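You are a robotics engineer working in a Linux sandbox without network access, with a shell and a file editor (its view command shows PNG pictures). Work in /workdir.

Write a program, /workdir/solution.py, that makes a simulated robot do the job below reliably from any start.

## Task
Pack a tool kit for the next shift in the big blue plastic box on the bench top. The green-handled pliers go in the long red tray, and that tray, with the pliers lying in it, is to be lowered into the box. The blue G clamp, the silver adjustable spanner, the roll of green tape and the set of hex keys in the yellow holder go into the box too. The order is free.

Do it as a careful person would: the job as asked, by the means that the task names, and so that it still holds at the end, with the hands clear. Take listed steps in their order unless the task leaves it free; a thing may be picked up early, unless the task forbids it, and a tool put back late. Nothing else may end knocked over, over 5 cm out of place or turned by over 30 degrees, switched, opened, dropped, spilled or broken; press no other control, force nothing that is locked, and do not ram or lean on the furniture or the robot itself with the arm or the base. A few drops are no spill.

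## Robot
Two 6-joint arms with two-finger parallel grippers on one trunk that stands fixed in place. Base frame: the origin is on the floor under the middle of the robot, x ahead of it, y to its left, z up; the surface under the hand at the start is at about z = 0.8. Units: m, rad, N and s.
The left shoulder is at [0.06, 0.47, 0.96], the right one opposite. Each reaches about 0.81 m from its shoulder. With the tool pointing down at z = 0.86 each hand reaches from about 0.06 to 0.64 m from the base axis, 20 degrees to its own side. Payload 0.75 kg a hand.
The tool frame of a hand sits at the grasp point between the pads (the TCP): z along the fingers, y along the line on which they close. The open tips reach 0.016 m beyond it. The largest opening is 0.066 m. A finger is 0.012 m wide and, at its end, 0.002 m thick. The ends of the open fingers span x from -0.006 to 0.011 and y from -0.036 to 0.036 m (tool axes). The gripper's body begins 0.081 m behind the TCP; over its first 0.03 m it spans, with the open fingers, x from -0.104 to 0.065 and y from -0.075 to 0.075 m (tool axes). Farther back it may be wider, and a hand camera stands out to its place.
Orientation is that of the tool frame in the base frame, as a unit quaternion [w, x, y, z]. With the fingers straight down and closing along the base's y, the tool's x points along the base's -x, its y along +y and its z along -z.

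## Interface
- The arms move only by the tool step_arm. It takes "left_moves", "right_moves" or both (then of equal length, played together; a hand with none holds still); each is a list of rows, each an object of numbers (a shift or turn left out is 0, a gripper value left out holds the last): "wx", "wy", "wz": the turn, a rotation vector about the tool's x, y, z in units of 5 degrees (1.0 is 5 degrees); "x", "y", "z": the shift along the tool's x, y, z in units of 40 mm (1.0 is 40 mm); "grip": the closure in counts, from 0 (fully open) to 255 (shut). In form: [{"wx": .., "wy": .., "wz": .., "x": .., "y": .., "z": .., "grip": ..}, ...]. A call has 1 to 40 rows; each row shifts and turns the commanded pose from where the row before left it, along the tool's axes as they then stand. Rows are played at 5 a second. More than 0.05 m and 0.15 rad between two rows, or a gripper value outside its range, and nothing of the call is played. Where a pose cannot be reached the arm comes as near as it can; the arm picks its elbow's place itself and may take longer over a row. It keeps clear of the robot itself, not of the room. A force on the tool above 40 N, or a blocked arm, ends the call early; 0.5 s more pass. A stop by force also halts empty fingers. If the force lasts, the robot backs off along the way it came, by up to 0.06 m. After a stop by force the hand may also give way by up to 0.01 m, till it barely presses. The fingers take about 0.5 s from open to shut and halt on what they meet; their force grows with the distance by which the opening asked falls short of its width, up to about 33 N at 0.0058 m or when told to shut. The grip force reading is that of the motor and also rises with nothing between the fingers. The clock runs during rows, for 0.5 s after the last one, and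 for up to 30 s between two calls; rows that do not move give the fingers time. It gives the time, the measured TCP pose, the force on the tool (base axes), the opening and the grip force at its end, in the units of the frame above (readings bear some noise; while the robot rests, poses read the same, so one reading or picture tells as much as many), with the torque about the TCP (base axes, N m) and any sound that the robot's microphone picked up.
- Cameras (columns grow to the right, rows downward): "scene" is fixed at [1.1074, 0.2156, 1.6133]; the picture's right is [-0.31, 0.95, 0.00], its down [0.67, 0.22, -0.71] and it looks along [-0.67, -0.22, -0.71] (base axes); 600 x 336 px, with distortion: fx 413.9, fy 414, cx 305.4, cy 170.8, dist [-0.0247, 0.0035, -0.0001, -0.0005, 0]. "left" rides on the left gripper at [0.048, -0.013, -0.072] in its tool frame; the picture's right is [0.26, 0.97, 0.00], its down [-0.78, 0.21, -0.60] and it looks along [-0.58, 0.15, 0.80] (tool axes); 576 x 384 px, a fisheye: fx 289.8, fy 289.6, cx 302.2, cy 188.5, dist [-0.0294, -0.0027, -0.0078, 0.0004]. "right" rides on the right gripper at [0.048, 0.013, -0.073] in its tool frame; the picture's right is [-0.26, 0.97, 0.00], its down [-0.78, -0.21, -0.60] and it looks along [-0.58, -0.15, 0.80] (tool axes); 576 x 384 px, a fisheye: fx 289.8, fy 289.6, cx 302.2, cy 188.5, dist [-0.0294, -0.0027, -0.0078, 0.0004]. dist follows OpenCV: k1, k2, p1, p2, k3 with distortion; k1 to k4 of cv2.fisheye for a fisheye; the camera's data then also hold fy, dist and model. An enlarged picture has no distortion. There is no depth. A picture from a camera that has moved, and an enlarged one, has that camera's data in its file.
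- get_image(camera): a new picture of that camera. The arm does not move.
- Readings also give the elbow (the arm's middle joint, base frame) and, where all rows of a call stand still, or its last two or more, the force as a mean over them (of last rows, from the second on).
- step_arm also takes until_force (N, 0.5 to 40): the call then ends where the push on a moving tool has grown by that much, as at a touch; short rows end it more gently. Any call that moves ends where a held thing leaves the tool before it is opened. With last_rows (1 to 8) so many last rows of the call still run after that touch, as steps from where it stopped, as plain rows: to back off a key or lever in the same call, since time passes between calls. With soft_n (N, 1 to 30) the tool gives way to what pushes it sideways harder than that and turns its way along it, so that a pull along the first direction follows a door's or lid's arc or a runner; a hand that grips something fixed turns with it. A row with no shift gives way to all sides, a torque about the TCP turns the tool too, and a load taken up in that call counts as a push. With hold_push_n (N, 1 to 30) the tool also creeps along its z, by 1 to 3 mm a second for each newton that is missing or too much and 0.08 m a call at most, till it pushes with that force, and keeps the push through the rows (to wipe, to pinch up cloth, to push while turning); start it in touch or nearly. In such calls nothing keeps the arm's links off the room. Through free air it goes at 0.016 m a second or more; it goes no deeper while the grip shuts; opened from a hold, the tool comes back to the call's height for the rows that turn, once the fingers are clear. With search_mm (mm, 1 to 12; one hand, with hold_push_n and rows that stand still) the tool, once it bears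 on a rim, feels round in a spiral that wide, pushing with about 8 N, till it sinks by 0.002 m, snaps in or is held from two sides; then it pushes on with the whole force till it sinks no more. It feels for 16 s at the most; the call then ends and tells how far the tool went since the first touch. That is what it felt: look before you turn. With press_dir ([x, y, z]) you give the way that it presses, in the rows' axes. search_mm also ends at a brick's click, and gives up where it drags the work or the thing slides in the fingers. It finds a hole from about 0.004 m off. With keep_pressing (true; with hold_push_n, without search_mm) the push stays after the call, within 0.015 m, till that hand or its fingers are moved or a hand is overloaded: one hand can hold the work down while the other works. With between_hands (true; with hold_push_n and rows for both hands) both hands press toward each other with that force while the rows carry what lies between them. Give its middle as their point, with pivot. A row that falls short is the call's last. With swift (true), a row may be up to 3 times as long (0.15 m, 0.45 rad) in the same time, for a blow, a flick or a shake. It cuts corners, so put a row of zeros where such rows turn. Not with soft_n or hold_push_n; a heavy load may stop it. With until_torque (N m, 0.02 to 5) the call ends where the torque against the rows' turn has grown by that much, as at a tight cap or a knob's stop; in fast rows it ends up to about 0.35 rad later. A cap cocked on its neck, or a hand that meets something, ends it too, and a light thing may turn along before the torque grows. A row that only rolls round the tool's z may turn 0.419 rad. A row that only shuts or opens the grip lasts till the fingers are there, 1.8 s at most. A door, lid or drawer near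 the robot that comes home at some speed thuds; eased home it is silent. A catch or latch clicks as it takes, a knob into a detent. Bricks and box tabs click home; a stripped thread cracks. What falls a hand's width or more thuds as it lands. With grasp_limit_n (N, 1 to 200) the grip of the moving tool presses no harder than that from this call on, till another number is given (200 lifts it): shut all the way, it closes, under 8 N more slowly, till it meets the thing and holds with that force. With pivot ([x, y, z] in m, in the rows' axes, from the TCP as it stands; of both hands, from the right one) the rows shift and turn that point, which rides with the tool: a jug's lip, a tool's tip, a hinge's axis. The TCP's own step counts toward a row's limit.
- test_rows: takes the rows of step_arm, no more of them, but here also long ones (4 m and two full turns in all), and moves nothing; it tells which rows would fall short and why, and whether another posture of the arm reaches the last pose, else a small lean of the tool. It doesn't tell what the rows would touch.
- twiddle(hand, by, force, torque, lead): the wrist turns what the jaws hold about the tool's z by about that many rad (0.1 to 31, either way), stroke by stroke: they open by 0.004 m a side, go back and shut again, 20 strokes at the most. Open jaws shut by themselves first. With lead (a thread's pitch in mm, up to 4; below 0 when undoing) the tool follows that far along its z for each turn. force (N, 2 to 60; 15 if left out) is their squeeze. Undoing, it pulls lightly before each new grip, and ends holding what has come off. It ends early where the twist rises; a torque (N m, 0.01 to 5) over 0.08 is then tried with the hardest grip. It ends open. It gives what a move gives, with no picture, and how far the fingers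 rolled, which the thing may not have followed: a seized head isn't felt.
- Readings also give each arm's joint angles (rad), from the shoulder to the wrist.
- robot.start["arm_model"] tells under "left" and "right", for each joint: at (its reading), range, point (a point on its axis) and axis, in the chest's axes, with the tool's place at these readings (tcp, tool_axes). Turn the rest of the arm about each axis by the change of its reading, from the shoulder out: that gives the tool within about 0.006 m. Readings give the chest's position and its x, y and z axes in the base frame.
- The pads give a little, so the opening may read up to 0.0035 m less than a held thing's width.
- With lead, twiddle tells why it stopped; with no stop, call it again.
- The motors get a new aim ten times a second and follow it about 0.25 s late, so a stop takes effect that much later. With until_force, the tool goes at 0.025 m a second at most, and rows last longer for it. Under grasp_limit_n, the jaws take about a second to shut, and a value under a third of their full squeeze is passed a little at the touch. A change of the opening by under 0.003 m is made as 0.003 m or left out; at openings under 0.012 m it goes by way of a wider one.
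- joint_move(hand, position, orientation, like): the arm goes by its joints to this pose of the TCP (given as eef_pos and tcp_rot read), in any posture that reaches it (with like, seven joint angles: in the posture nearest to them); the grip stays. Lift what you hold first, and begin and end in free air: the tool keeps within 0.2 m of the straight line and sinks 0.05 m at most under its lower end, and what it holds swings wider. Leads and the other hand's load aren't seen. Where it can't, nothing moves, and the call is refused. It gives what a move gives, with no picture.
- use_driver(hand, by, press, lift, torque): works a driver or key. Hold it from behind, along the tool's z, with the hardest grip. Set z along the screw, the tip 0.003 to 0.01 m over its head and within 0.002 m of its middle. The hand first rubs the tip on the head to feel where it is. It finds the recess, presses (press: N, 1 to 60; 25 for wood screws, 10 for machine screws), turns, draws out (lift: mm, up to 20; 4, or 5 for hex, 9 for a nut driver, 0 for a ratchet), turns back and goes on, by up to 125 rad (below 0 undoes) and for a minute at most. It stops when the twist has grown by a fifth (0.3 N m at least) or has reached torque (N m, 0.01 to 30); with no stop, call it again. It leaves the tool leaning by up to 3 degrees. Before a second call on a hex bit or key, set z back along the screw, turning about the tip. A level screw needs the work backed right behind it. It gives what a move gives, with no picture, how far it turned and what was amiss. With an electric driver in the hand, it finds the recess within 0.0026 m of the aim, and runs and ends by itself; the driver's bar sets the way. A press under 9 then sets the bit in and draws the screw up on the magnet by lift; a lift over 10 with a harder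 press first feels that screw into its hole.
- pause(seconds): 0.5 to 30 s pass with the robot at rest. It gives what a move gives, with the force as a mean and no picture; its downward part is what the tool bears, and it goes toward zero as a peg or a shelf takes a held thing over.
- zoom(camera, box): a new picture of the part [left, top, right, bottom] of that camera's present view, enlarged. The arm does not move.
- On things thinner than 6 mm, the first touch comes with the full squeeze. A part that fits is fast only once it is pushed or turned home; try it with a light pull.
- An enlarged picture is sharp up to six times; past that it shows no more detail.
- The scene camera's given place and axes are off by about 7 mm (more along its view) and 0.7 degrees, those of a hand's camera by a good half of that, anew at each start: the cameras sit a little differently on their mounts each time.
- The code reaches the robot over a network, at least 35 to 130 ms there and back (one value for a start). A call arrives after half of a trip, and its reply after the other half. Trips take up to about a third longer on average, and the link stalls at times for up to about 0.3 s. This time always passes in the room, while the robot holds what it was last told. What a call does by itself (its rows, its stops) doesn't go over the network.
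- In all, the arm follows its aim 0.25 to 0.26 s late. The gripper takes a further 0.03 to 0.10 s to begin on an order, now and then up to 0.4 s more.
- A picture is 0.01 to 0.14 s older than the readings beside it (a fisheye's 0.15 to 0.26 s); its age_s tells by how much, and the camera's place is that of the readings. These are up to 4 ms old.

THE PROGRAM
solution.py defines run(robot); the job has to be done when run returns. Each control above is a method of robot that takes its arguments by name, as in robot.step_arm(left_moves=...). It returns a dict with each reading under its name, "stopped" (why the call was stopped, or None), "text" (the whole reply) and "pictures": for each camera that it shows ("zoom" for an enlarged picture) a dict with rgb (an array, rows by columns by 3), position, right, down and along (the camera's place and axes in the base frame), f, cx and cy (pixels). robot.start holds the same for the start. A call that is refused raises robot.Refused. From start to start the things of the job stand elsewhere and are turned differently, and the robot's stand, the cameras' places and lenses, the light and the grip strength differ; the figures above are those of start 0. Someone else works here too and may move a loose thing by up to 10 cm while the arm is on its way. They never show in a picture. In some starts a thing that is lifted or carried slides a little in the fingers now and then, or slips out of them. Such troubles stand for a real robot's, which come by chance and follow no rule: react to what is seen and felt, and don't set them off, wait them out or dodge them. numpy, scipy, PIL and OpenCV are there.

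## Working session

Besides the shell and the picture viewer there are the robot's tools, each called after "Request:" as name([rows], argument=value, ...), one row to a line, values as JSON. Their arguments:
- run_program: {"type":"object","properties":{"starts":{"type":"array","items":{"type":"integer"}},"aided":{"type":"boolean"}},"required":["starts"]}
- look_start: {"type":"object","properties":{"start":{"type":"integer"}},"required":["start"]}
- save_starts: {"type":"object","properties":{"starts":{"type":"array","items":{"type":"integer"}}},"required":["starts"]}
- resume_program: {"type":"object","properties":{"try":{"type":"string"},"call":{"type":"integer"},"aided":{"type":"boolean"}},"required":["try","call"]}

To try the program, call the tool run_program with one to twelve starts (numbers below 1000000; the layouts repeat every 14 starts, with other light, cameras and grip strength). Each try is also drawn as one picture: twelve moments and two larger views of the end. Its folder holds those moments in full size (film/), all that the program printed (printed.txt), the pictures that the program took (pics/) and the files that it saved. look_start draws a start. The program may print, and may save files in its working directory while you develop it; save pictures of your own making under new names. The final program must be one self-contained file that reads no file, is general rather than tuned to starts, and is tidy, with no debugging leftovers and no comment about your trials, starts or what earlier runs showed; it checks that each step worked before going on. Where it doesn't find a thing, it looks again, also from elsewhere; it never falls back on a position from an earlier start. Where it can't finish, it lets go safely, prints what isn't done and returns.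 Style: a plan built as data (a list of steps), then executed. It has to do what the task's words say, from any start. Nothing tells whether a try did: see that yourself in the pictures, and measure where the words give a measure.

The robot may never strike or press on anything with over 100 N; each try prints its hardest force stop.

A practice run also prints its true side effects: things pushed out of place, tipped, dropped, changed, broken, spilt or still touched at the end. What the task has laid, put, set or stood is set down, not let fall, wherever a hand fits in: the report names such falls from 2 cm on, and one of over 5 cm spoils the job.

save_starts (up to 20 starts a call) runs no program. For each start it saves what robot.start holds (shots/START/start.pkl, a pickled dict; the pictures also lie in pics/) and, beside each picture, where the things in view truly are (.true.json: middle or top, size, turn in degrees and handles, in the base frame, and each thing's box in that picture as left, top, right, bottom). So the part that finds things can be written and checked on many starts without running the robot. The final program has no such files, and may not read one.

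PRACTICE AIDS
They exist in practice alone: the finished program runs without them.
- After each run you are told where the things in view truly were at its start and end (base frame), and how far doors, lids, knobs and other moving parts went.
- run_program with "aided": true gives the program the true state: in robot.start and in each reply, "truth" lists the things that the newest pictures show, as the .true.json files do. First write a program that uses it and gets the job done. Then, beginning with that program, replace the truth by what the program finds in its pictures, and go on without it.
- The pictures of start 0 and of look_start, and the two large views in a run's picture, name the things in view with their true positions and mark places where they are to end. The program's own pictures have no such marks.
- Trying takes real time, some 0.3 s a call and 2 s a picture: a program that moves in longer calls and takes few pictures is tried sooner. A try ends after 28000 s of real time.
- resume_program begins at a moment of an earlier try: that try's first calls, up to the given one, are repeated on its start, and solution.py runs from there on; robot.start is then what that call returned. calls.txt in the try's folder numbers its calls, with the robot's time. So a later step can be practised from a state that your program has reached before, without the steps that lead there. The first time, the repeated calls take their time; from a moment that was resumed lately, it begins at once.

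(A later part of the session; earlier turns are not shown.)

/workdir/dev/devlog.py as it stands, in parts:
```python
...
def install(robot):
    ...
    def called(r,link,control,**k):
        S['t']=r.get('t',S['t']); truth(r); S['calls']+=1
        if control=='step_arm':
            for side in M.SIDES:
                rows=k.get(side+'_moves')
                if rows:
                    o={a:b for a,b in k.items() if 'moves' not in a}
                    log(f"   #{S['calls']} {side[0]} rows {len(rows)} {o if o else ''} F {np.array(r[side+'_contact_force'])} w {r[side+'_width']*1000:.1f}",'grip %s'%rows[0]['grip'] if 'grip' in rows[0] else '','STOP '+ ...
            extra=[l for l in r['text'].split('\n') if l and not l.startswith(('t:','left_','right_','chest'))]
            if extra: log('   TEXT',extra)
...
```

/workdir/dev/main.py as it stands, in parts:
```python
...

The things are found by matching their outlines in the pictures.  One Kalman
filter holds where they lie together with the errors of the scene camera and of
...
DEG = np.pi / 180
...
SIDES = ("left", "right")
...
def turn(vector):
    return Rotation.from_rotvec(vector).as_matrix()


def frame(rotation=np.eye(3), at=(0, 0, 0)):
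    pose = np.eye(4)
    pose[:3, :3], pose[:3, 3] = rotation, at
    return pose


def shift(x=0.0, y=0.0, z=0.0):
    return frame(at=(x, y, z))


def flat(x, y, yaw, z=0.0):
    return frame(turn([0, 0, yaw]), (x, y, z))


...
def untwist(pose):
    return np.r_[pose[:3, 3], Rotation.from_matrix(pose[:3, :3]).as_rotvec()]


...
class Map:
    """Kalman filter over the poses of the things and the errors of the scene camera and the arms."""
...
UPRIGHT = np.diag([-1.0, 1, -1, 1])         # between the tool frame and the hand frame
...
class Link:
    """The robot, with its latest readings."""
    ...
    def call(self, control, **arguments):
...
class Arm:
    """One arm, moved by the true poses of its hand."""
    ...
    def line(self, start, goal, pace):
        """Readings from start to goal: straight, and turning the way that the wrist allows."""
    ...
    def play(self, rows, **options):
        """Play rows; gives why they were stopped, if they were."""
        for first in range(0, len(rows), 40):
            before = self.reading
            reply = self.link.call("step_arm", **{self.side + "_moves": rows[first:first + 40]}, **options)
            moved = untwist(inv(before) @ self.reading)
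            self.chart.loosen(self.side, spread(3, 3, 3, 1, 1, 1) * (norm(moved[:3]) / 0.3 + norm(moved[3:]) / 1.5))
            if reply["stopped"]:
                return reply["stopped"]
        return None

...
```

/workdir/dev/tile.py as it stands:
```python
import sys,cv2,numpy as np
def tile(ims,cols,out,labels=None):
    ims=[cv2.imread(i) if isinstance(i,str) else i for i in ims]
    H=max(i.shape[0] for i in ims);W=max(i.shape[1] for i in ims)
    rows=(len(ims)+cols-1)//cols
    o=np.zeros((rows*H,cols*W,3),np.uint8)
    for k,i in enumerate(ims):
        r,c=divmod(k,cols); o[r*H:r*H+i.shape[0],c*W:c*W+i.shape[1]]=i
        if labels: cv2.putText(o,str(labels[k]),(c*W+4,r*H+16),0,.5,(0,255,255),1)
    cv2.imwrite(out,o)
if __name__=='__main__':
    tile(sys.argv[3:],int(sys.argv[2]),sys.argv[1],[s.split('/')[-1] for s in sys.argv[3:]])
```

View /workdir/runs/006_start0/film.png

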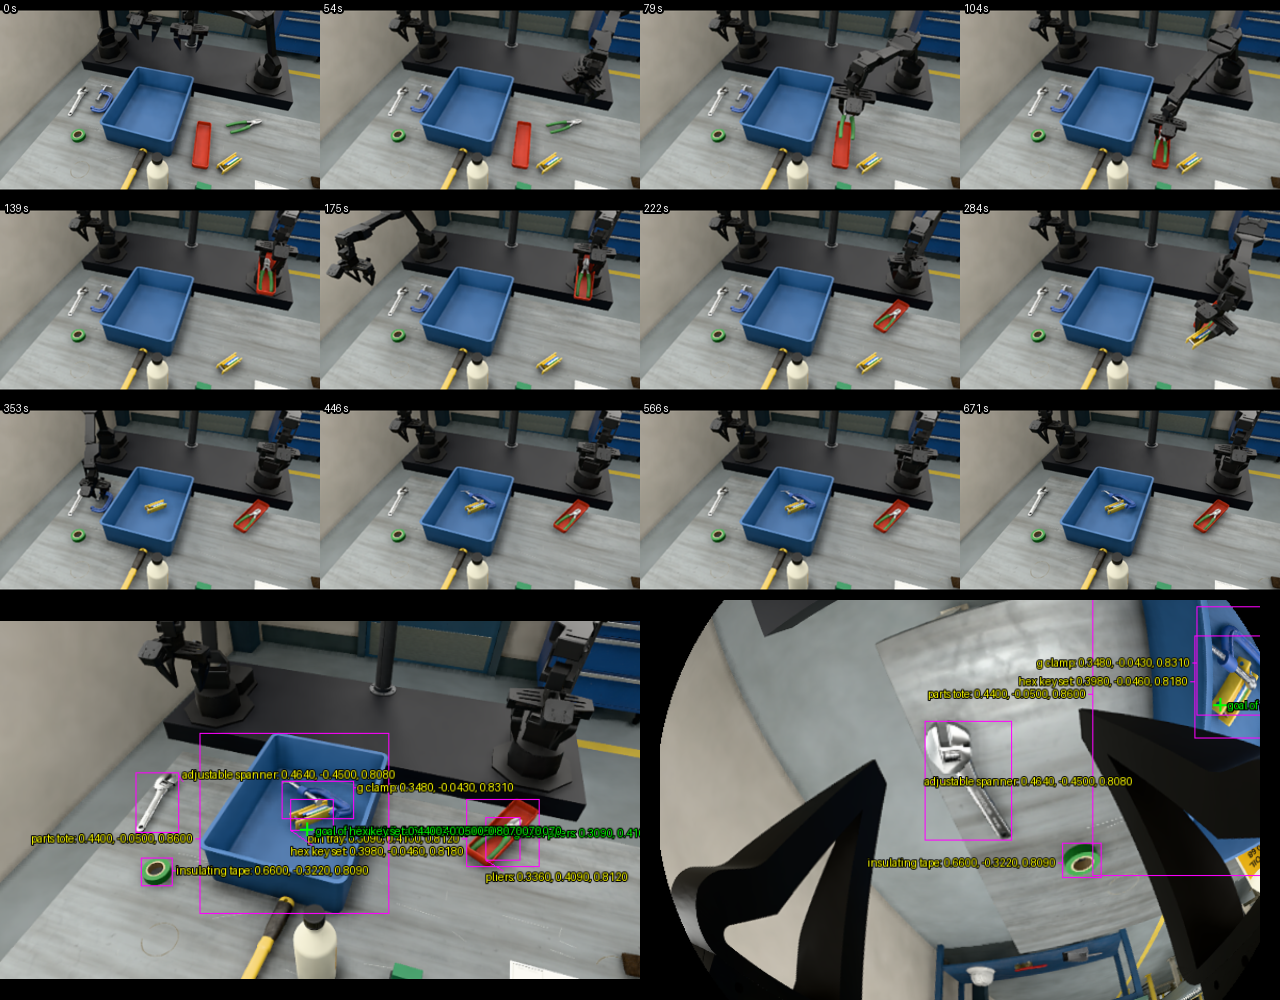

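```bash
cd /workdir/runs/006_start0; wc log.txt; head -150 log.txt | cut -c1-190
```

```text
  710 11440 62201 log.txt
[   0.0]   v2 scene seek box ['0.90/1.00@[443. -55.]', '0.90/1.00@[443. -55.]']
[   0.0]   v2 adopt box (442.9 -55.0 800.0 | -0.0 -0.0 yaw 90.5) err [ 2.9 -5.   0. ] yaw 0.5
[   0.0]   v4 left track box 0.96/0.48 ok (438.5 -51.7 800.0 | -0.0 -0.0 yaw 90.2) err [-1.5 -1.7  0. ] yaw 0.2
[   0.0]   v6 right track box 0.97/0.75 ok (437.4 -50.2 800.0 | -0.0 -0.0 yaw 90.0) err [-2.6 -0.2  0. ] yaw 0.0
[   3.8]    #1 r rows 12  F [11.2  4.2  7.5] w 65.9  
[   3.8]    TEXT ["right joints allow a turn about the tool's z of: [2.618, -3.316]"]
[   3.8]       -> (280.0 -400.2 1070.0 | 0.0 0.0 yaw 0.0) miss [ 2.1 -0.5 -2.7] 1.0
[   7.2]    #2 l rows 14  F [10.4 -3.6  6.3] w 65.9  
[   7.2]    TEXT ["left joints allow a turn about the tool's z of: [3.142, -2.793]"]
[   7.2]       -> (280.2 399.8 1070.0 | 0.0 0.0 yaw 0.0) miss [ 0.2 -0.4 -1.8] 1.0
[   9.8]   v7 scene track box 0.89/0.94 ok (437.6 -49.9 800.0 | -0.0 -0.1 yaw 90.1) err [-2.4  0.1  0. ] yaw 0.1
[   9.8]   v8 scene track box 0.92/0.32 ok (437.7 -49.8 800.0 | -0.1 -0.0 yaw 90.1) err [-2.3  0.2  0. ] yaw 0.1
[   9.8]   v9 scene track box 0.88/0.73 ok (437.7 -49.9 800.0 | -0.0 -0.1 yaw 90.1) err [-2.3  0.1  0. ] yaw 0.1
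[   9.8]   v10 left track box 0.87/0.11 FAIL (437.7 -49.9 800.0 | -0.0 -0.1 yaw 90.1) err [-2.3  0.1  0. ] yaw 0.1
[   9.8]   v7 scene seek tray ['1.00/0.44@[535. 212.]', '1.00/0.44@[535. 212.]']
[   9.8]   v7 adopt tray (535.2 211.9 800.0 | -0.0 -0.0 yaw 5.6) err [-2.8 -0.1 -0. ] yaw -0.4
[   9.8]   v7 scene track tray 1.00/0.44 ok (535.0 212.1 800.0 | -0.0 -0.0 yaw 5.7) err [-3.   0.1 -0. ] yaw -0.3
[   9.8]   v8 scene track tray 0.99/1.00 ok (534.9 212.5 800.0 | -0.0 -0.1 yaw 5.8) err [-3.1  0.5 -0. ] yaw -0.2
[   9.8]   v9 scene track tray 1.00/1.00 ok (534.7 212.7 799.9 | -0.0 -0.1 yaw 5.8) err [-3.3  0.7 -0.1] yaw -0.2
[   9.8]   v7 scene seek pliers ['0.25/1.00@[ 623. -360.]', '0.25/1.00@[ 626. -362.]']
[   9.8]   v8 scene seek pliers ['0.94/1.00@[375. 383.]', '0.89/1.00@[375. 383.]', '0.51/0.30@[793. 253.]']
[   9.8]   v8 adopt pliers (370.8 383.8 800.0 | 0.0 -0.0 yaw 124.0) err [-3.  0.  2.] yaw 1.0
[   9.8]   v8 scene track pliers 0.87/1.00 ok (371.7 383.3 800.1 | 0.0 -0.0 yaw 123.9) err [-2.1 -0.5  2.1] yaw 0.9
[   9.8]   v9 scene track pliers 0.94/0.83 ok (372.1 383.0 800.1 | 0.0 -0.0 yaw 123.9) err [-1.7 -0.8  2.1] yaw 0.9
[   9.8]   v10 left track pliers 0.98/0.76 ok (374.0 382.3 800.1 | 0.0 -0.0 yaw 123.8) err [ 0.2 -1.5  2.1] yaw 0.8
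[   9.8]   v7 scene seek clamp []
[   9.8]   v8 scene seek clamp ['0.20/1.00@[209. 507.]', '0.18/1.00@[209. 507.]', '0.17/1.00@[205. 558.]']
[   9.8]   v9 scene seek clamp []
[   9.8]   v10 left seek clamp ['0.59/0.62@[797. 792.]', '0.58/0.62@[799. 793.]', '0.58/0.62@[755. 767.]']
[   9.8]   v11 right seek clamp ['0.83/0.67@[ 421. -333.]', '0.83/0.67@[ 421. -333.]', '0.82/0.65@[ 421. -332.]']
[   9.8]   v11 adopt clamp (418.2 -331.3 800.0 | -0.0 -0.0 yaw 5.0) err [ 3.2 -0.3 -0. ] yaw -0.0
[   9.8]   v7 scene track clamp 0.78/0.97 ok (414.1 -330.5 800.0 | -0.1 0.0 yaw 5.7) err [-0.9  0.5  0. ] yaw 0.7
[   9.8]   v9 scene track clamp 0.81/0.98 ok (414.1 -330.5 800.0 | -0.1 0.0 yaw 5.9) err [-0.9  0.5  0. ] yaw 0.9
[   9.8]   v11 right track clamp 0.87/0.66 ok (413.9 -330.1 800.0 | -0.1 0.0 yaw 5.8) err [-1.1  0.9  0. ] yaw 0.8
[   9.8]   v7 scene seek spanner ['0.69/1.00@[ 457. -454.]', '0.68/1.00@[ 457. -454.]', '0.65/1.00@[ 460. -457.]']
[   9.8]   v8 scene seek spanner ['0.37/1.00@[392. 365.]', '0.32/1.00@[393. 367.]', '0.32/1.00@[226. 540.]']
[   9.8]   v9 scene seek spanner ['0.70/1.00@[ 460. -456.]', '0.68/1.00@[ 447. -456.]', '0.68/1.00@[ 447. -456.]']
[   9.8]   v10 left seek spanner ['0.64/0.67@[385. 368.]', '0.57/0.60@[376. 366.]', '0.54/0.65@[375. 365.]']
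[   9.8]   v11 right seek spanner ['0.70/1.00@[ 471. -456.]', '0.69/1.00@[ 471. -456.]', '0.69/1.00@[ 471. -457.]']
[   9.8]   v9 adopt spanner (465.4 -451.3 799.9 | -0.0 0.1 yaw -169.0) err [ 1.4 -1.3 -0.1] yaw 1.0
[   9.8]   v7 scene track spanner 0.49/1.00 FAIL (465.4 -451.3 799.9 | -0.0 0.1 yaw -169.0) err [ 1.4 -1.3 -0.1] yaw 1.0
[   9.8]   v9 scene track spanner 0.50/1.00 FAIL (465.4 -451.3 799.9 | -0.0 0.1 yaw -169.0) err [ 1.4 -1.3 -0.1] yaw 1.0
[   9.8]   v11 right track spanner 0.55/1.00 FAIL (465.4 -451.3 799.9 | -0.0 0.1 yaw -169.0) err [ 1.4 -1.3 -0.1] yaw 1.0
[   9.8]   v7 scene seek tape ['0.73/1.00@[ 659. -321.]']
[   9.8]   v8 scene seek tape ['0.37/0.46@[741. 254.]', '0.16/1.00@[341. 361.]', '0.16/1.00@[387. 373.]']
[   9.8]   v9 scene seek tape ['0.70/1.00@[ 659. -321.]', '0.33/0.44@[741. 253.]', '0.21/1.00@[404. 339.]']
[   9.8]   v10 left seek tape ['0.67/0.41@[799. 242.]', '0.55/0.40@[813. 239.]', '0.38/1.00@[743. 619.]']
[   9.8]   v11 right seek tape ['0.75/1.00@[ 662. -320.]', '0.73/1.00@[ 662. -320.]', '0.72/1.00@[ 662. -320.]']
[   9.8]   v11 adopt tape (661.2 -320.2 800.0 | 0.0 0.0 yaw 2.9) err [ 1.2  1.8 -0. ] yaw 0.0
[   9.8]   v7 scene track tape 0.70/1.00 FAIL (661.2 -320.2 800.0 | 0.0 0.0 yaw 2.9) err [ 1.2  1.8 -0. ] yaw 0.0
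[   9.8]   v9 scene track tape 0.68/1.00 FAIL (661.2 -320.2 800.0 | 0.0 0.0 yaw 2.9) err [ 1.2  1.8 -0. ] yaw 0.0
[   9.8]   v11 right track tape 0.70/1.00 FAIL (661.2 -320.2 800.0 | 0.0 0.0 yaw 2.9) err [ 1.2  1.8 -0. ] yaw 0.0
[   9.8]   v7 scene seek hex keys ['0.44/0.42@[795. -11.]', '0.34/1.00@[701. -17.]', '0.29/1.00@[698. -17.]']
[   9.8]   v8 scene seek hex keys ['0.82/1.00@[597. 332.]', '0.74/1.00@[614. 330.]', '0.53/1.00@[590. 338.]']
[   9.8]   v9 scene seek hex keys ['0.83/1.00@[597. 332.]', '0.72/1.00@[612. 331.]', '0.59/0.91@[588. 348.]']
[   9.8]   v10 left seek hex keys ['0.96/0.96@[602. 335.]', '0.96/0.96@[602. 335.]', '0.76/0.95@[591. 336.]']
[   9.8]   v10 adopt hex keys (602.0 335.2 800.0 | -0.0 -0.0 yaw 142.0) err [1.  3.2 0. ] yaw 1.0
[   9.8]   v8 scene track hex keys 0.85/1.00 ok (598.9 332.3 800.1 | 0.0 0.0 yaw 141.2) err [-2.1  0.3  0.1] yaw 0.2
[   9.8]   v9 scene track hex keys 0.83/1.00 ok (598.5 332.5 800.0 | 0.0 0.0 yaw 141.2) err [-2.5  0.5  0. ] yaw 0.2
[   9.8]   v10 left track hex keys 0.94/0.94 ok (598.6 332.4 800.1 | 0.0 0.0 yaw 141.2) err [-2.4  0.4  0.1] yaw 0.2
[   9.8] INSPECT tray cpu 53
[  42.7]    #10 l rows 11  F [-20.1  11.2  -8. ] w 65.9  
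[  42.7]    TEXT ["left joints allow a turn about the tool's z of: [2.967, -2.967]"]
[  42.7]       -> (483.3 240.8 1000.0 | 0.0 0.0 yaw -28.4) miss [0.6 3.9 8. ] 0.7
[  43.8]   v12 left track box 0.97/0.21 ok (437.7 -49.8 800.0 | 0.0 -0.0 yaw 90.1) err [-2.3  0.2 -0. ] yaw 0.1
[  43.8]   v12 left track tray 0.99/0.95 ok (534.4 213.5 799.8 | -0.1 -0.2 yaw 5.8) err [-3.6  1.5 -0.2] yaw -0.2
[  43.8]   v12 left track hex keys 0.90/0.80 ok (598.3 333.5 800.1 | 0.0 -0.0 yaw 141.0) err [-2.7  1.5  0.1] yaw 0.0
[  43.8] INSPECT pliers cpu 53
[  46.7]    #13 l rows 10  F [13.8 -3.7  3.9] w 65.9  
[  46.7]    TEXT ["left joints allow a turn about the tool's z of: [2.967, -2.967]"]
[  46.7]       -> (313.5 400.4 1000.0 | 0.0 0.0 yaw -15.3) miss [ 2.8 -1.  -4.3] 0.9
[  47.8]   v13 left track tray 1.00/0.32 ok (534.6 212.7 799.8 | -0.1 -0.2 yaw 5.9) err [-3.4  0.7 -0.2] yaw -0.1
[  47.8]   v13 left track pliers 0.96/0.85 ok (371.4 384.5 800.1 | 0.1 -0.1 yaw 123.3) err [-2.4  0.7  2.1] yaw 0.3
[  47.8]   v13 left track hex keys 0.96/1.00 ok (598.4 333.4 800.1 | 0.0 -0.1 yaw 141.0) err [-2.6  1.4  0.1] yaw 0.0
[  47.8] PICK pliers left cost 0.00 hand (24.0 0.0 19.0 | 0.0 0.0 yaw 180.0) armerr [2.  0.2 1.3] [-2.1  2.3 -0.2]
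[  49.3]    #16 l rows 2  F [13.  -3.6  3.3] w 59.9 grip 23.18181818181819 
[  49.3]    TEXT ["left joints allow a turn about the tool's z of: [2.967, -2.967]"]
[  51.4]    #17 l rows 8  F [-12.8   1.9  -4.4] w 59.9  
[  51.4]    TEXT ["left joints allow a turn about the tool's z of: [2.094, -3.84]"]
[  51.4]       -> (358.0 404.5 990.0 | -0.1 0.1 yaw -56.7) miss [-5.1 -0.2  2.7] 0.5
[  52.5]   v14 left track box 0.91/0.40 ok (437.7 -49.3 800.0 | 0.0 -0.1 yaw 90.1) err [-2.3  0.7  0. ] yaw 0.1
[  52.5]   v14 left track tray 1.00/1.00 ok (535.1 212.4 799.8 | -0.0 -0.2 yaw 5.9) err [-2.9  0.4 -0.2] yaw -0.1
[  52.5]   v14 left track pliers 0.94/1.00 ok (370.0 384.8 800.0 | 0.1 -0.2 yaw 123.4) err [-3.7  1.   2. ] yaw 0.4
[  52.5]   v14 left track hex keys 0.90/0.46 ok (598.6 333.2 800.1 | 0.0 -0.0 yaw 141.0) err [-2.4  1.2  0.1] yaw 0.0
[  54.0]    #20 l rows 3  F [-11.5   3.8  -5. ] w 59.9  
[  54.0]    TEXT ["left joints allow a turn about the tool's z of: [2.094, -3.84]"]
[  54.0]       -> (357.0 404.8 990.0 | -0.1 0.2 yaw -56.6) miss [ 0.8  0.6 -0.4] 0.4
[  60.2]    #21 l rows 7 {'until_force': 25} F [2.8 1.1 6.5] w 59.9  
[  60.2]    TEXT ["left joints allow a turn about the tool's z of: [2.094, -3.84]"]
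[  60.2]       -> (357.0 404.8 859.1 | -0.1 0.2 yaw -56.6) miss [ 3.9 -0.7  6.1] 0.7
[  61.2]   v15 left track box 0.86/0.12 FAIL (437.8 -49.5 800.1 | -0.0 -0.1 yaw 90.0) err [-2.2  0.5  0.1] yaw 0.0
[  61.2]   v15 left track tray 1.00/0.94 ok (535.5 212.4 799.9 | -0.1 -0.2 yaw 5.8) err [-2.5  0.4 -0.1] yaw -0.2
[  61.2]   v15 left track pliers 0.93/1.00 ok (368.7 385.5 800.0 | 0.1 -0.3 yaw 123.6) err [-5.1  1.6  2. ] yaw 0.6
[  63.4]    #24 l rows 3 {'until_force': 20} F [ 2.7 -1.4  6.8] w 59.9  
[  63.4]    TEXT ["left joints allow a turn about the tool's z of: [2.094, -3.84]"]
[  63.4]       -> (355.4 405.4 844.1 | -0.1 0.3 yaw -56.4) miss [ 0.8 -1.5 -1. ] 0.7
[  64.5]    #25 l rows 3 {'until_force': 20} F [ 0.2 -1.9  3.5] w 59.9  
[  64.5]    TEXT ["left joints allow a turn about the tool's z of: [2.094, -3.84]"]
[  64.5]       -> (355.4 405.4 844.1 | -0.1 0.3 yaw -56.4) miss [-0.4 -0.4 -1.3] 0.2
[  66.4]    #26 l rows 3 {'until_force': 20} F [ 4.2 -1.6  7.1] w 59.9  
[  66.4]    TEXT ["left joints allow a turn about the tool's z of: [2.094, -3.84]"]
[  66.4]       -> (355.4 405.4 822.1 | -0.1 0.3 yaw -56.4) miss [0.1 0.4 0.4] 0.3
[  67.5]    #27 l rows 3 {'until_force': 20} F [2.4 0.1 5.9] w 59.9  
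[  67.5]    TEXT ["left joints allow a turn about the tool's z of: [2.094, -3.84]"]
[  67.5]       -> (355.4 405.4 819.1 | -0.1 0.3 yaw -56.4) miss [-0.1  0.2 -0.3] 0.4
[  68.7]    #28 l rows 2  F [ 3.9 -0.1  7.1] w 34.4 grip 255.0 
[  68.7]    TEXT ["left joints allow a turn about the tool's z of: [2.094, -3.84]"]
[  70.9]    #29 l rows 8  F [ -1.9   0.9 -13.7] w 34.4  
[  70.9]    TEXT ["left joints allow a turn about the tool's z of: [2.094, -3.84]"]
[  70.9]       -> (355.2 405.7 858.3 | 0.1 0.6 yaw -56.1) miss [ -9.7   1.7 -13.1] 2.6
[  72.0]   v16 held 0.92/0.70 in hand (24.4 0.1 -18.2 | -0.8 -0.4 yaw -179.9) world (358.6 387.4 826.4 | 1.0 -2.9 yaw 124.0)
[  72.0] LAY ['(16.0 -0.0 3.0 | 0.0 0.0 yaw 180.0)']
[  75.1]    #32 l rows 12  F [  0.1   0.5 -12. ] w 34.4  
[  75.1]    TEXT ["left joints allow a turn about the tool's z of: [2.269, -3.84]"]
[  75.1]       -> (345.8 407.3 990.0 | -1.8 2.4 yaw -56.1) miss [-0.3  2.  -2.2] 0.1
[  78.9]    #33 l rows 16  F [-29.2  16.2 -14.1] w 34.4  
[  78.9]    TEXT ["left joints allow a turn about the tool's z of: [3.491, -2.443]"]
[  78.9]       -> (527.0 211.7 990.0 | -0.9 -0.6 yaw 5.6) miss [ 1.6  0.2 14.6] 1.5
[  79.9]   v17 held 0.86/0.70 in hand (28.9 0.3 -17.2 | -2.5 -5.2 yaw -179.8) world (558.1 214.7 988.5 | -1.4 -3.0 yaw -174.3)
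[  79.9]   v17 left track box 1.00/0.14 FAIL (437.8 -49.4 800.0 | 0.0 -0.1 yaw 90.0) err [-2.2  0.6 -0. ] yaw 0.0
[  79.9]   v17 left track tray 0.93/0.22 ok (535.6 212.7 800.0 | -0.1 -0.2 yaw 5.0) err [-2.4  0.7 -0. ] yaw -1.0
[  79.9]   v17 left track hex keys 0.80/0.49 ok (598.9 333.1 800.1 | 0.0 -0.0 yaw 141.0) err [-2.1  1.1  0.1] yaw -0.0
[  81.4]    #36 l rows 3  F [ 29.7 -14.9   2.6] w 34.4  
[  81.4]    TEXT ["left joints allow a turn about the tool's z of: [3.491, -2.443]"]
[  81.4]       -> (521.2 212.1 990.0 | -2.5 -5.4 yaw 5.1) miss [  0.3  -3.2 -20.4] 2.2
[  86.5]    #37 l rows 6 {'until_force': 25} F [ 6.  -3.5  4.5] w 34.4  
[  86.5]    TEXT ["left joints allow a turn about the tool's z of: [3.491, -2.443]"]
[  86.5]       -> (521.2 212.1 867.5 | -2.5 -5.4 yaw 5.1) miss [ 4.5 -2.6 24.1] 2.4
[  87.6]   v18 held 0.89/0.70 in hand (27.3 -0.2 -18.0 | -2.5 -6.8 yaw -179.4) world (554.9 210.9 876.9 | 1.1 0.6 yaw -174.6)
[  87.6]   v18 left track tray 1.00/0.25 ok (534.6 213.2 800.0 | -0.1 -0.2 yaw 5.8) err [-3.4  1.2 -0. ] yaw -0.2
[  87.6]   v18 left track hex keys 1.00/0.14 FAIL (598.9 333.1 800.1 | 0.0 -0.0 yaw 141.0) err [-2.1  1.1  0.1] yaw -0.0
[  89.8]    #40 l rows 3 {'until_force': 20} F [ 4.2 -1.4  4.7] w 34.4  
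[  89.8]    TEXT ["left joints allow a turn about the tool's z of: [3.491, -2.443]"]
[  89.8]       -> (521.2 213.1 867.5 | -2.6 -7.0 yaw 5.2) miss [ 0.  -0.2  1.6] 0.7
[  91.0]    #41 l rows 3 {'until_force': 20} F [ 3.5 -1.7  2.8] w 34.4  
[  91.0]    TEXT ["left joints allow a turn about the tool's z of: [3.491, -2.443]"]
[  91.0]       -> (521.2 213.1 867.5 | -2.6 -7.0 yaw 5.2) miss [ 0.5  3.  -0.9] 0.5
[  92.2]    #42 l rows 3 {'until_force': 20} F [-12.6   6.9  -0.6] w 34.4  
[  92.2]    TEXT ["left joints allow a turn about the tool's z of: [3.491, -2.443]"]
[  92.2]       -> (521.2 213.1 867.5 | -2.6 -7.0 yaw 5.2) miss [-2.3  1.1 -3.4] 0.5
[  93.3]    #43 l rows 3 {'until_force': 20} F [-21.   12.   -2.4] w 34.4  
[  93.3]    TEXT ["left joints allow a turn about the tool's z of: [3.491, -2.443]"]
[  93.3]       -> (521.2 213.1 867.5 | -2.6 -7.0 yaw 5.2) miss [-0.1 -0.2 -0.3] 0.6
[  95.1]    #44 l rows 3 {'until_force': 25} F [ 4.9 -2.3  4.4] w 34.4  
[  95.1]    TEXT ["left joints allow a turn about the tool's z of: [3.491, -2.443]"]
[  95.1]       -> (521.2 213.1 847.5 | -2.6 -7.0 yaw 5.2) miss [ 2.1 -2.7  6.8] 1.1
[  96.2]   v19 held 0.87/0.70 in hand (27.5 -0.6 -17.7 | -2.9 -9.0 yaw -178.9) world (552.9 211.5 840.1 | 0.4 -1.3 yaw -174.1)
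[  96.2]   v19 left track tray 1.00/0.27 ok (534.3 213.4 800.0 | -0.1 -0.2 yaw 6.1) err [-3.7  1.4 -0. ] yaw 0.1
[  97.9]    #47 l rows 3 {'until_force': 20} F [10.7 -4.5  0.3] w 34.4  
[  97.9]    TEXT ["left joints allow a turn about the tool's z of: [3.665, -2.443]"]
```

```bash
cd /workdir/runs/006_start0; sed -i "s/('t:','left_','right_','chest')/('t:','left_','right_','chest','left joints','right joints')/" ../../dev/devlog.py; grep -v "joints allow" log.txt | grep -v "track\|seek" | awk '/#[0-9]+ [lr] rows/{printf "%s", $0; getline n; if (n ~ /->/) {sub(/.*->/," ->",n); print n} else {print ""; print n}; next} {print}' | sed -e "s/{'until_force': /uf/; s/  */ /g; s/the force on the tool changed.*got//" | sed -n '42,135p' | cut -c1-170
```

```text
[ 99.1] #48 l rows 3 uf20} F [15.5 -8.1 -2.4] w 34.4 -> (520.1 213.7 846.0 | -2.8 -9.3 yaw 5.1) miss [ -1.9 2. -10. ] 0.9
[ 100.5] #49 l rows 3 uf20} F [11.5 -4.9 -7.5] w 34.4 -> (520.1 213.7 846.0 | -2.8 -9.3 yaw 5.1) miss [-2.5 1.2 -9.7] 1.0
[ 101.9] #50 l rows 3 uf20} F [12.2 -8.1 -8.1] w 34.4 -> (520.1 213.7 846.0 | -2.8 -9.3 yaw 5.1) miss [-1.6 -0.3 -2.9] 0.3
[ 104.0] #51 l rows 3 uf15} F [ 0.5 -1.5 3.8] w 34.4 -> (520.1 213.7 816.0 | -2.8 -9.3 yaw 5.1) miss [ 6.7 -4.6 26.2] 2.7
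[ 106.0] #52 l rows 3 uf20} F [-3.1 0. 7.6] w 34.0 -> (520.1 213.7 816.0 | -2.8 -9.3 yaw 5.1) miss [ 3.1 -1.3 5.9] 0.9
[ 107.3] #53 l rows 3 uf20} F [-4.7 2.1 10.8] w 34.0 -> (520.1 213.7 816.0 | -2.8 -9.3 yaw 5.1) miss [ 3.1 -1.2 5.7] 0.9
[ 113.9] #54 l rows 2 F [ 1.4 -0.9 0.8] w 38.5 grip 77.2727272727273 
[ 116.1] #55 l rows 8 F [ -4.2 1.6 -11.5] w 39.2 
[ 116.1] -> (523.3 212.3 862.4 | -3.3 -9.9 yaw 4.9) miss [-12.2 6.8 -37.2] 4.5
[ 119.3] #56 l rows 13 F [ -0.6 0.5 -13. ] w 39.2 -> (511.1 219.1 990.0 | -0.8 -6.2 yaw 5.3) miss [ 0.8 -1. -3.4] 0.3
[ 125.1] #57 l rows 2 F [ -0.2 0.3 -10.3] w 39.2 grip 0.0 
[ 125.1] INSPECT pliers cpu 55
[ 127.1] #58 l rows 7 F [ 7.1 -4.9 -7. ] w 39.2 -> (496.9 242.7 1000.0 | 0.0 0.0 yaw -27.5) miss [-1.3 -1.6 1. ] 0.2
[ 132.1] #61 l rows 12 F [13. -5.9 3.9] w 39.6 -> (280.2 399.8 1070.0 | 0.0 0.0 yaw 0.0) miss [-2. 0.1 6.6] 2.0
[ 142.3] #69 r rows 7 F [-1.8 1.6 4.4] w 65.9 -> (340.2 -494.8 1000.0 | 0.0 0.0 yaw -5.0) miss [-1.6 2.1 4. ] 0.5
[ 146.1] #72 r rows 8 F [-10.5 -6.9 -3.2] w 65.9 -> (346.3 -326.9 1000.0 | 0.0 0.0 yaw 26.6) miss [ 0.5 -2.8 -6.4] 1.1
[ 150.4] #75 r rows 9 F [-12.3 -13.1 -6. ] w 65.9 -> (359.4 -144.2 1000.0 | 0.0 0.0 yaw 47.4) miss [ 0.3 -0.8 1.6] 0.4
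[ 155.7] #78 r rows 12 F [11.8 6.6 4.3] w 65.9 -> (280.0 -400.2 1070.0 | 0.0 0.0 yaw 0.0) miss [ 3.8 3.9 -1.6] 0.9
[ 158.7] #79 l rows 12 F [-13.5 13.3 -8.6] w 41.1 -> (359.4 144.2 1000.0 | 0.0 0.0 yaw -47.4) miss [0.2 8.5 5.8] 0.8
[ 163.1] #82 l rows 8 F [16.2 -8.8 0.9] w 41.4 -> (346.3 326.8 1000.0 | 0.0 0.0 yaw -26.5) miss [ 3. -5.7 -11.1] 1.1
[ 167.5] #85 l rows 8 F [14.3 0.5 -2.1] w 41.4 -> (340.2 494.7 1000.0 | 0.0 0.0 yaw 5.1) miss [ 3.5 -0.7 0.4] 1.2
[ 172.3] #88 l rows 7 F [ 2.6 1.2 -11.9] w 41.8 -> (280.2 399.8 1070.0 | 0.0 0.0 yaw 0.0) miss [-2.4 -0.8 -3.2] 1.0
[ 175.5] #89 r rows 13 F [-23. 2.5 -7.3] w 65.9 -> (560.1 -496.8 1000.0 | 0.0 0.0 yaw -3.0) miss [-0.6 -0.4 4.4] 0.6
[ 179.8] #92 r rows 8 F [-26.3 -8.2 -9.3] w 65.9 -> (559.9 -318.3 1000.0 | 0.0 0.0 yaw 16.9) miss [ 0.3 -3.2 1.1] 0.3
[ 183.9] #95 r rows 8 F [-8.2 -6.9 -5.2] w 65.9 -> (495.9 -182.1 1000.0 | 0.0 0.0 yaw 33.5) miss [ -1.1 -1.7 -15. ] 1.1
[ 189.1] #98 r rows 13 F [10.5 4.6 4.5] w 65.9 -> (280.0 -400.2 1070.0 | 0.0 0.0 yaw 0.0) miss [4.7 2.2 3.8] 1.0
[ 192.3] #99 l rows 13 F [-26.7 17.2 -13.9] w 43.3 -> (496.2 181.8 1000.0 | 0.0 0.0 yaw -33.4) miss [-0.6 3.9 5.8] 0.5
[ 196.4] #102 l rows 7 F [-17.4 5. -5.4] w 43.7 -> (560.2 318.1 1000.0 | 0.0 0.0 yaw -16.9) miss [-0.6 -4.6 -3.1] 0.5
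[ 201.5] #105 l rows 9 F [15.2 0.3 -3.5] w 44.0 -> (560.1 496.8 1000.0 | 0.0 0.0 yaw 3.1) miss [ 2.6 0.8 -21. ] 2.1
[ 202.6] TROUBLE the pliers cannot be found
[ 209.8] #108 l rows 2 F [21.8 1.4 -0.5] w 44.8 grip 37.09090909090907 
[ 210.8] #109 r rows 2 F [5.4 2.4 0.3] w 65.9 grip 0.0 
[ 210.8] INSPECT tray cpu 74
[ 213.5] #110 l rows 11 F [-10.8 6.6 -11.2] w 45.1 -> (481.5 241.9 1000.0 | 0.0 0.0 yaw -28.4) miss [-3.3 2.4 3.3] 1.7
[ 218.1] #113 l rows 11 F [12.7 -4.7 6.3] w 56.6 -> (280.2 399.8 1070.0 | 0.0 0.0 yaw 0.0) miss [ 3.1 -1.7 2.3] 1.8
[ 218.1] v40 adopt tray (303.9 412.1 800.0 | 0.0 -0.1 yaw 151.9) err [-5.1 2.1 -0. ] yaw -0.1
[ 220.5] #116 l rows 5 F [12.6 -3.2 5.9] w 56.6 -> (246.0 396.2 1000.0 | 0.0 0.0 yaw 15.3) miss [-3. 0. -0.7] 0.5
[ 221.5] PICK tray left cost 0.50 hand (-212.3 -31.0 23.9 | 0.0 -25.0 yaw 180.0) armerr [ 1.6 -0.9 1.4] [-6.9 2.3 3.8]
[ 226.3] #119 l rows 2 F [10.4 -5.3 4.9] w 13.3 grip 200.9090909090909 
[ 229.3] #120 l rows 12 F [-15.5 3.8 -3.2] w 13.3 
[ 229.3] -> (506.4 339.4 990.0 | -0.0 -24.9 yaw -28.0) miss [-2.4 0.8 2.4] 0.2
[ 231.8] #123 l rows 3 F [-8.6 0.8 -1.4] w 13.3 -> (506.1 339.1 990.0 | -0.0 -24.9 yaw -27.8) miss [ 1.4 -0.8 0.7] 0.4
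[ 237.9] #124 l rows 7 uf25} F [ 4.1 -1.5 6.9] w 13.3 -> (506.1 339.1 863.2 | -0.0 -24.9 yaw -27.8) miss [4.9 0.8 5. ] 0.7
[ 239.0] TROUBLE the tray is no longer where it was
[ 241.3] #127 l rows 2 F [-4.3 2.1 -1.6] w 25.5 grip 157.25 
[ 244.1] #128 l rows 11 F [ -1.6 -0.2 -10.1] w 25.5 
[ 244.1] -> (511.8 339.3 990.0 | 0.3 -24.8 yaw -28.5) miss [ -2.2 0.9 -20.9] 2.2
[ 245.1] #129 r rows 2 F [1.8 0.8 0. ] w 65.9 grip 0.0 
[ 245.1] INSPECT hex keys cpu 80
[ 246.4] #130 l rows 4 F [-0.3 1.7 -9.5] w 25.5 -> (510.0 340.6 990.0 | -0.6 -22.9 yaw -28.2) miss [-0.8 0.1 -1.1] 0.3
[ 248.3] #131 l rows 6 F [-25.1 5.6 -8.8] w 25.5 -> (540.8 348.1 1000.0 | 0.0 0.0 yaw -14.2) miss [-0.6 -0.6 18.8] 2.3
[ 249.4] PICK hex keys left cost 0.39 hand (2.4 -0.0 22.9 | 0.0 -25.0 yaw 180.0) armerr [1.5 0. 1.6] [-4.1 -0.4 0.8]
[ 253.2] #134 l rows 2 F [ 7.7 -1.2 3.4] w 65.5 grip 0.0 
[ 255.1] #135 l rows 7 F [21.1 -3.2 4.5] w 65.5 
[ 255.1] -> (596.1 332.0 990.0 | 0.0 -25.0 yaw -39.2) miss [ 1.8 2.3 -11.8] 1.7
[ 257.7] #138 l rows 3 F [23.6 -3.3 2.6] w 65.5 -> (595.5 332.6 990.0 | 0.0 -25.0 yaw -38.6) miss [ 0.5 0.3 -6.2] 0.7
[ 263.5] #139 l rows 7 uf25} F [5.5 0.5 5.9] w 65.5 -> (595.5 332.6 863.1 | 0.0 -25.0 yaw -38.6) miss [ 7.1 0.4 22.6] 2.5
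[ 267.4] #142 l rows 4 uf20} F [ 5.2 -0.1 5.8] w 65.5 -> (595.7 333.4 848.1 | 0.0 -25.0 yaw -38.2) miss [-1.7 -1. 0.6] 0.3
[ 268.6] #143 l rows 3 uf20} F [-14.1 1.6 2.5] w 65.5 -> (595.7 333.4 848.1 | 0.0 -25.0 yaw -38.2) miss [-3.4 -1.5 -4.1] 0.6
[ 269.8] #144 l rows 3 uf20} F [-19.2 3. 0.5] w 65.5 -> (595.7 333.4 848.1 | 0.0 -25.0 yaw -38.2) miss [-1.4 -0.9 -2. ] 0.5
[ 270.9] #145 l rows 3 uf20} F [-15.3 3. 2.1] w 65.5 -> (595.7 333.4 848.1 | 0.0 -25.0 yaw -38.2) miss [-0.8 -0.4 -1.3] 0.3
[ 272.7] #146 l rows 3 uf20} F [-0.4 -1. 5.6] w 65.5 -> (595.7 333.4 826.1 | 0.0 -25.0 yaw -38.2) miss [ 5.1 -1. 5. ] 0.7
[ 274.1] #147 l rows 3 uf20} F [ 5.1 -1.4 5.3] w 65.5 -> (595.7 333.4 823.1 | 0.0 -25.0 yaw -38.2) miss [ 1. -0.1 2. ] 0.4
[ 275.3] #148 l rows 3 uf20} F [ 5.2 -0.4 4.9] w 65.5 -> (595.7 333.4 823.1 | 0.0 -25.0 yaw -38.2) miss [-0.3 0.8 -0.3] 0.2
[ 276.9] #149 l rows 2 F [3.7 0.2 6. ] w 35.5 grip 255.0 
[ 279.1] #150 l rows 8 F [ 7.2 -1.2 -10.2] w 35.5 
[ 279.1] -> (595.3 334.6 862.4 | 0.2 -24.9 yaw -38.1) miss [-10.9 1.5 -29.3] 3.0
[ 280.2] v47 held 0.82/0.69 in hand (-3.6 -0.1 -22.1 | -0.1 -23.2 yaw 180.0) world (588.2 332.5 811.8 | 1.3 -0.7 yaw 142.0)
[ 280.2] LAY ['(0.0 48.0 5.0 | 0.0 0.0 yaw 45.0)']
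[ 283.5] #153 l rows 13 F [ -1.1 0.5 -11.4] w 35.5 -> (584.5 336.2 990.0 | -1.4 -22.5 yaw -37.7) miss [-0.9 0.2 -3. ] 0.5
[ 288.9] #154 l rows 24 F [-14.5 26.1 -10.4] w 35.5 -> (388.2 -47.9 990.0 | 0.1 -24.9 yaw -44.9) miss [ 2.9 0.2 11.6] 2.9
[ 290.0] v48 held 0.83/0.68 in hand (-3.4 0.0 -22.2 | -0.2 -23.3 yaw 180.0) world (396.6 -52.0 980.5 | -2.8 3.0 yaw 135.4)
[ 291.4] #157 l rows 3 F [-15.8 23.9 -9.2] w 35.5 -> (388.1 -47.9 990.0 | 0.0 -24.9 yaw -44.9) miss [-1.4 -1.6 1.3] 0.5
[ 297.8] #158 l rows 7 uf25} F [ 1.8 -4.8 4.4] w 35.5 -> (388.1 -47.9 857.8 | 0.0 -24.9 yaw -44.9) miss [ 2.1 -2.4 7.5] 0.5
[ 298.8] v49 held 0.83/0.69 in hand (-3.4 -0.0 -22.2 | -0.1 -23.3 yaw -179.9) world (394.7 -54.7 843.3 | 0.1 2.1 yaw 135.2)
[ 300.6] #161 l rows 3 uf20} F [ 2.9 -4.1 3.7] w 35.5 -> (388.1 -47.9 857.8 | 0.0 -24.9 yaw -44.9) miss [ 2. -0.5 0.6] 0.5
[ 302.8] #162 l rows 4 uf15} F [ 5.4 -6.3 5.9] w 35.5 -> (388.1 -47.9 827.8 | 0.0 -24.9 yaw -44.9) miss [-0.3 2.8 -1.2] 0.2
[ 304.0] #163 l rows 3 uf20} F [ 1.3 -1.8 0.5] w 35.5 STOP stopped in row 3 (left hand):  -> (388.1 -47.9 827.8 | 0.0 -24.9 yaw -44.9) miss [-0.3 2.8 -1.4] 0.2
[ 304.0] TROUBLE the left arm was stopped: stopped in row 3 (left hand): 
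[ 305.2] #164 l rows 2 F [ 7.6 -12.6 0.8] w 47.4 grip 71.47727272727272 
[ 308.3] #165 l rows 13 F [-1.6 4. -9.3] w 47.4 
[ 308.3] -> (388.2 -46.0 990.0 | 0.1 -25.0 yaw -45.0) miss [ -0.6 1.8 -20.4] 2.2
[ 309.3] #166 r rows 2 F [ 0.2 -0.3 -0.2] w 65.9 grip 0.0 
[ 309.3] INSPECT tape cpu 83
[ 313.5] #167 l rows 18 F [12.8 -3.9 6.3] w 47.4 -> (280.2 399.8 1070.0 | 0.0 0.0 yaw 0.0) miss [1.6 4.1 3.6] 2.8
[ 316.7] #168 r rows 13 F [-26.6 -6.7 -9. ] w 65.9 -> (567.0 -343.9 1000.0 | 0.0 0.0 yaw 14.0) miss [-1.3 3.9 1. ] 0.4
[ 317.7] PICK tape right cost 0.16 hand (-12.7 20.4 22.7 | -0.0 -18.0 yaw 30.0) armerr [-0.9 0.9 2.4] [ 1.5 -0.8 -0.8]
[ 320.3] #171 r rows 2 F [-4.2 -1.5 0.9] w 38.1 grip 108.1818181818182 
[ 322.3] #172 r rows 7 F [-0.2 0.7 3.6] w 38.1 
[ 322.3] -> (645.6 -302.1 990.0 | 0.0 -18.0 yaw 36.3) miss [ 2. -1. -2.6] 0.5
[ 324.9] #175 r rows 3 F [-12.4 -2.6 -4.9] w 38.1 -> (645.9 -302.1 990.0 | 0.0 -18.0 yaw 36.1) miss [ 0.5 -1.2 -7.3] 0.5
[ 326.2] #176 r rows 6 uf25} F [-15.9 -2.9 -8. ] w 38.1 STOP stopped in row 1 (right hand):  -> (645.9 -302.1 862.7 | 0.0 -18.0 yaw 36.1) miss [ -0.8 -1.9 101.5] 1.6
[ 326.2] TROUBLE the right arm was stopped: stopped in row 1 (right hand): 
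[ 327.3] #177 l rows 2 F [ 2.2 -2.7 1.1] w 59.6 grip 25.50000000000002 
```

```bash
cd /workdir/runs/006_start0; python ../../dev/tile.py ../../dev/t.png 3 ov/015.jpg ov/016.jpg ov/019.jpg ov/020.jpg ov/021.jpg ov/007.jpg; ls ov | wc -l
```

```text
98
```

View /workdir/dev/t.png

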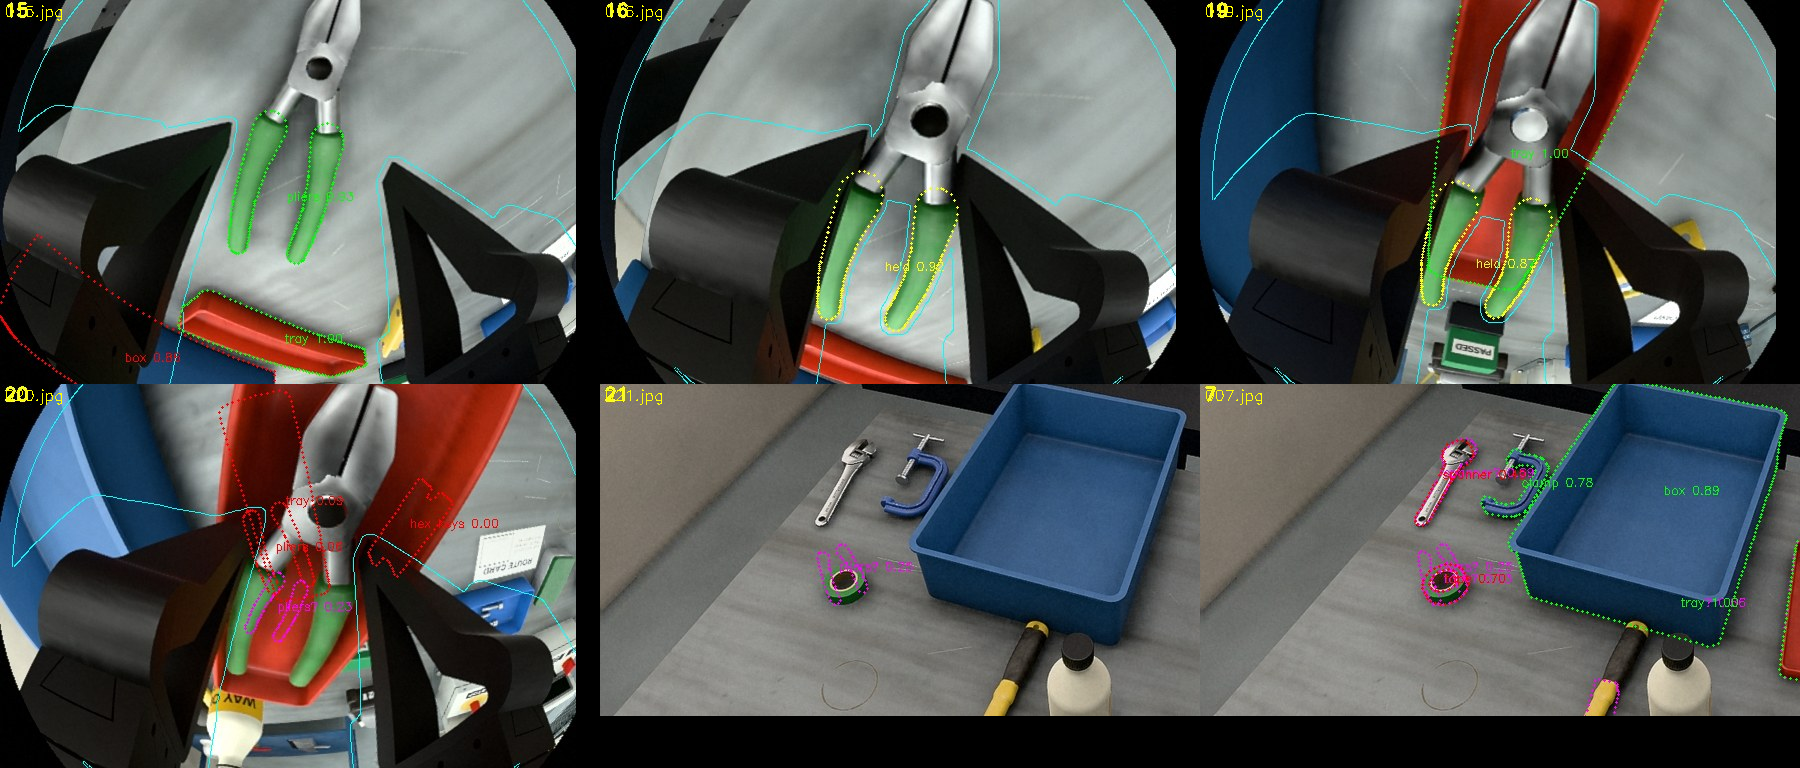

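```bash
cd /workdir/dev; cat > probe1.py <<'E'
from main import *
import pickle
def run(robot):
    link=Link(robot); chart=Map(); arms=[Arm(s,link,chart) for s in SIDES]
    cmd={a.side:a.reading for a in arms}; log=[]
    rng=np.random.default_rng(1)
    def go(goals,still=2,pace=.03,**o):
        rows={}
        n=max(len(a.line(cmd[a.side],g,pace)) for a,g in zip(arms,goals))
        paths={}
        for a,g in zip(arms,goals):
            path=[cmd[a.side]]+a.line(cmd[a.side],g,pace); path+= [path[-1]]*(n+1-len(path)+still)
            steps=[untwist(UPRIGHT@inv(p)@q@UPRIGHT)/np.repeat([0.04,5*DEG],3) for p,q in zip(path,path[1:])]
            rows[a.side+'_moves']=[dict(zip(("x","y","z","wx","wy","wz"),s.tolist())) for s in steps]
            cmd[a.side]=path[-1]; paths[a.side]=path
        r=link.call('step_arm',**rows,**o)
        if r['stopped']: print(r['stopped'])
        log.append(dict(paths=paths,r={k:v for k,v in r.items() if k not in('text','truth','pictures')}))
    def pause(s):
        r=link.call('pause',seconds=s); log.append(dict(paths={k:[v] for k,v in cmd.items()},r={k:v for k,v in r.items() if k not in('text','truth','pictures')}))
    pause(.5)
    go([a.home for a in arms])
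    for k in range(9):
        rad=rng.uniform(.3,.54); h=rng.uniform(-.35,.1); yaw=rng.uniform(-1.2,1.2); lean=rng.choice([0,0,20,35])*DEG
        G=[flat(*a.shoulder[:2],a.sign*h,1.0)@shift(x=rad)@frame(turn([0,-lean,0]))@flat(0,0,a.sign*yaw) for a in arms]
        G=[shift(*( .15*np.sin(lean)*np.array([np.cos(h),np.sin(h)*a.sign])))@g for a,g in zip(arms,G)]
        go(G); pause(.5); pause(2)
        go([shift(z=-.04)@g for g in G]); pause(.5)
        go([shift(z=-.045)@g for g in G])
        for j in range(3):
            d=rng.normal(0,.004,3); go([shift(*d)@shift(z=-.045)@g for g in G])
        go(G,pace=.01); pause(1)
    pickle.dump(dict(log=log,sh={a.side:a.shoulder for a in arms},start={k:v for k,v in robot.start.items() if k!='pictures'}),open('log.pkl','wb'))
E
cat > ../solution.py <<'E'
import sys; sys.path.insert(0,'/workdir/dev')
from probe1 import run
E
```

```text
(no output)
```

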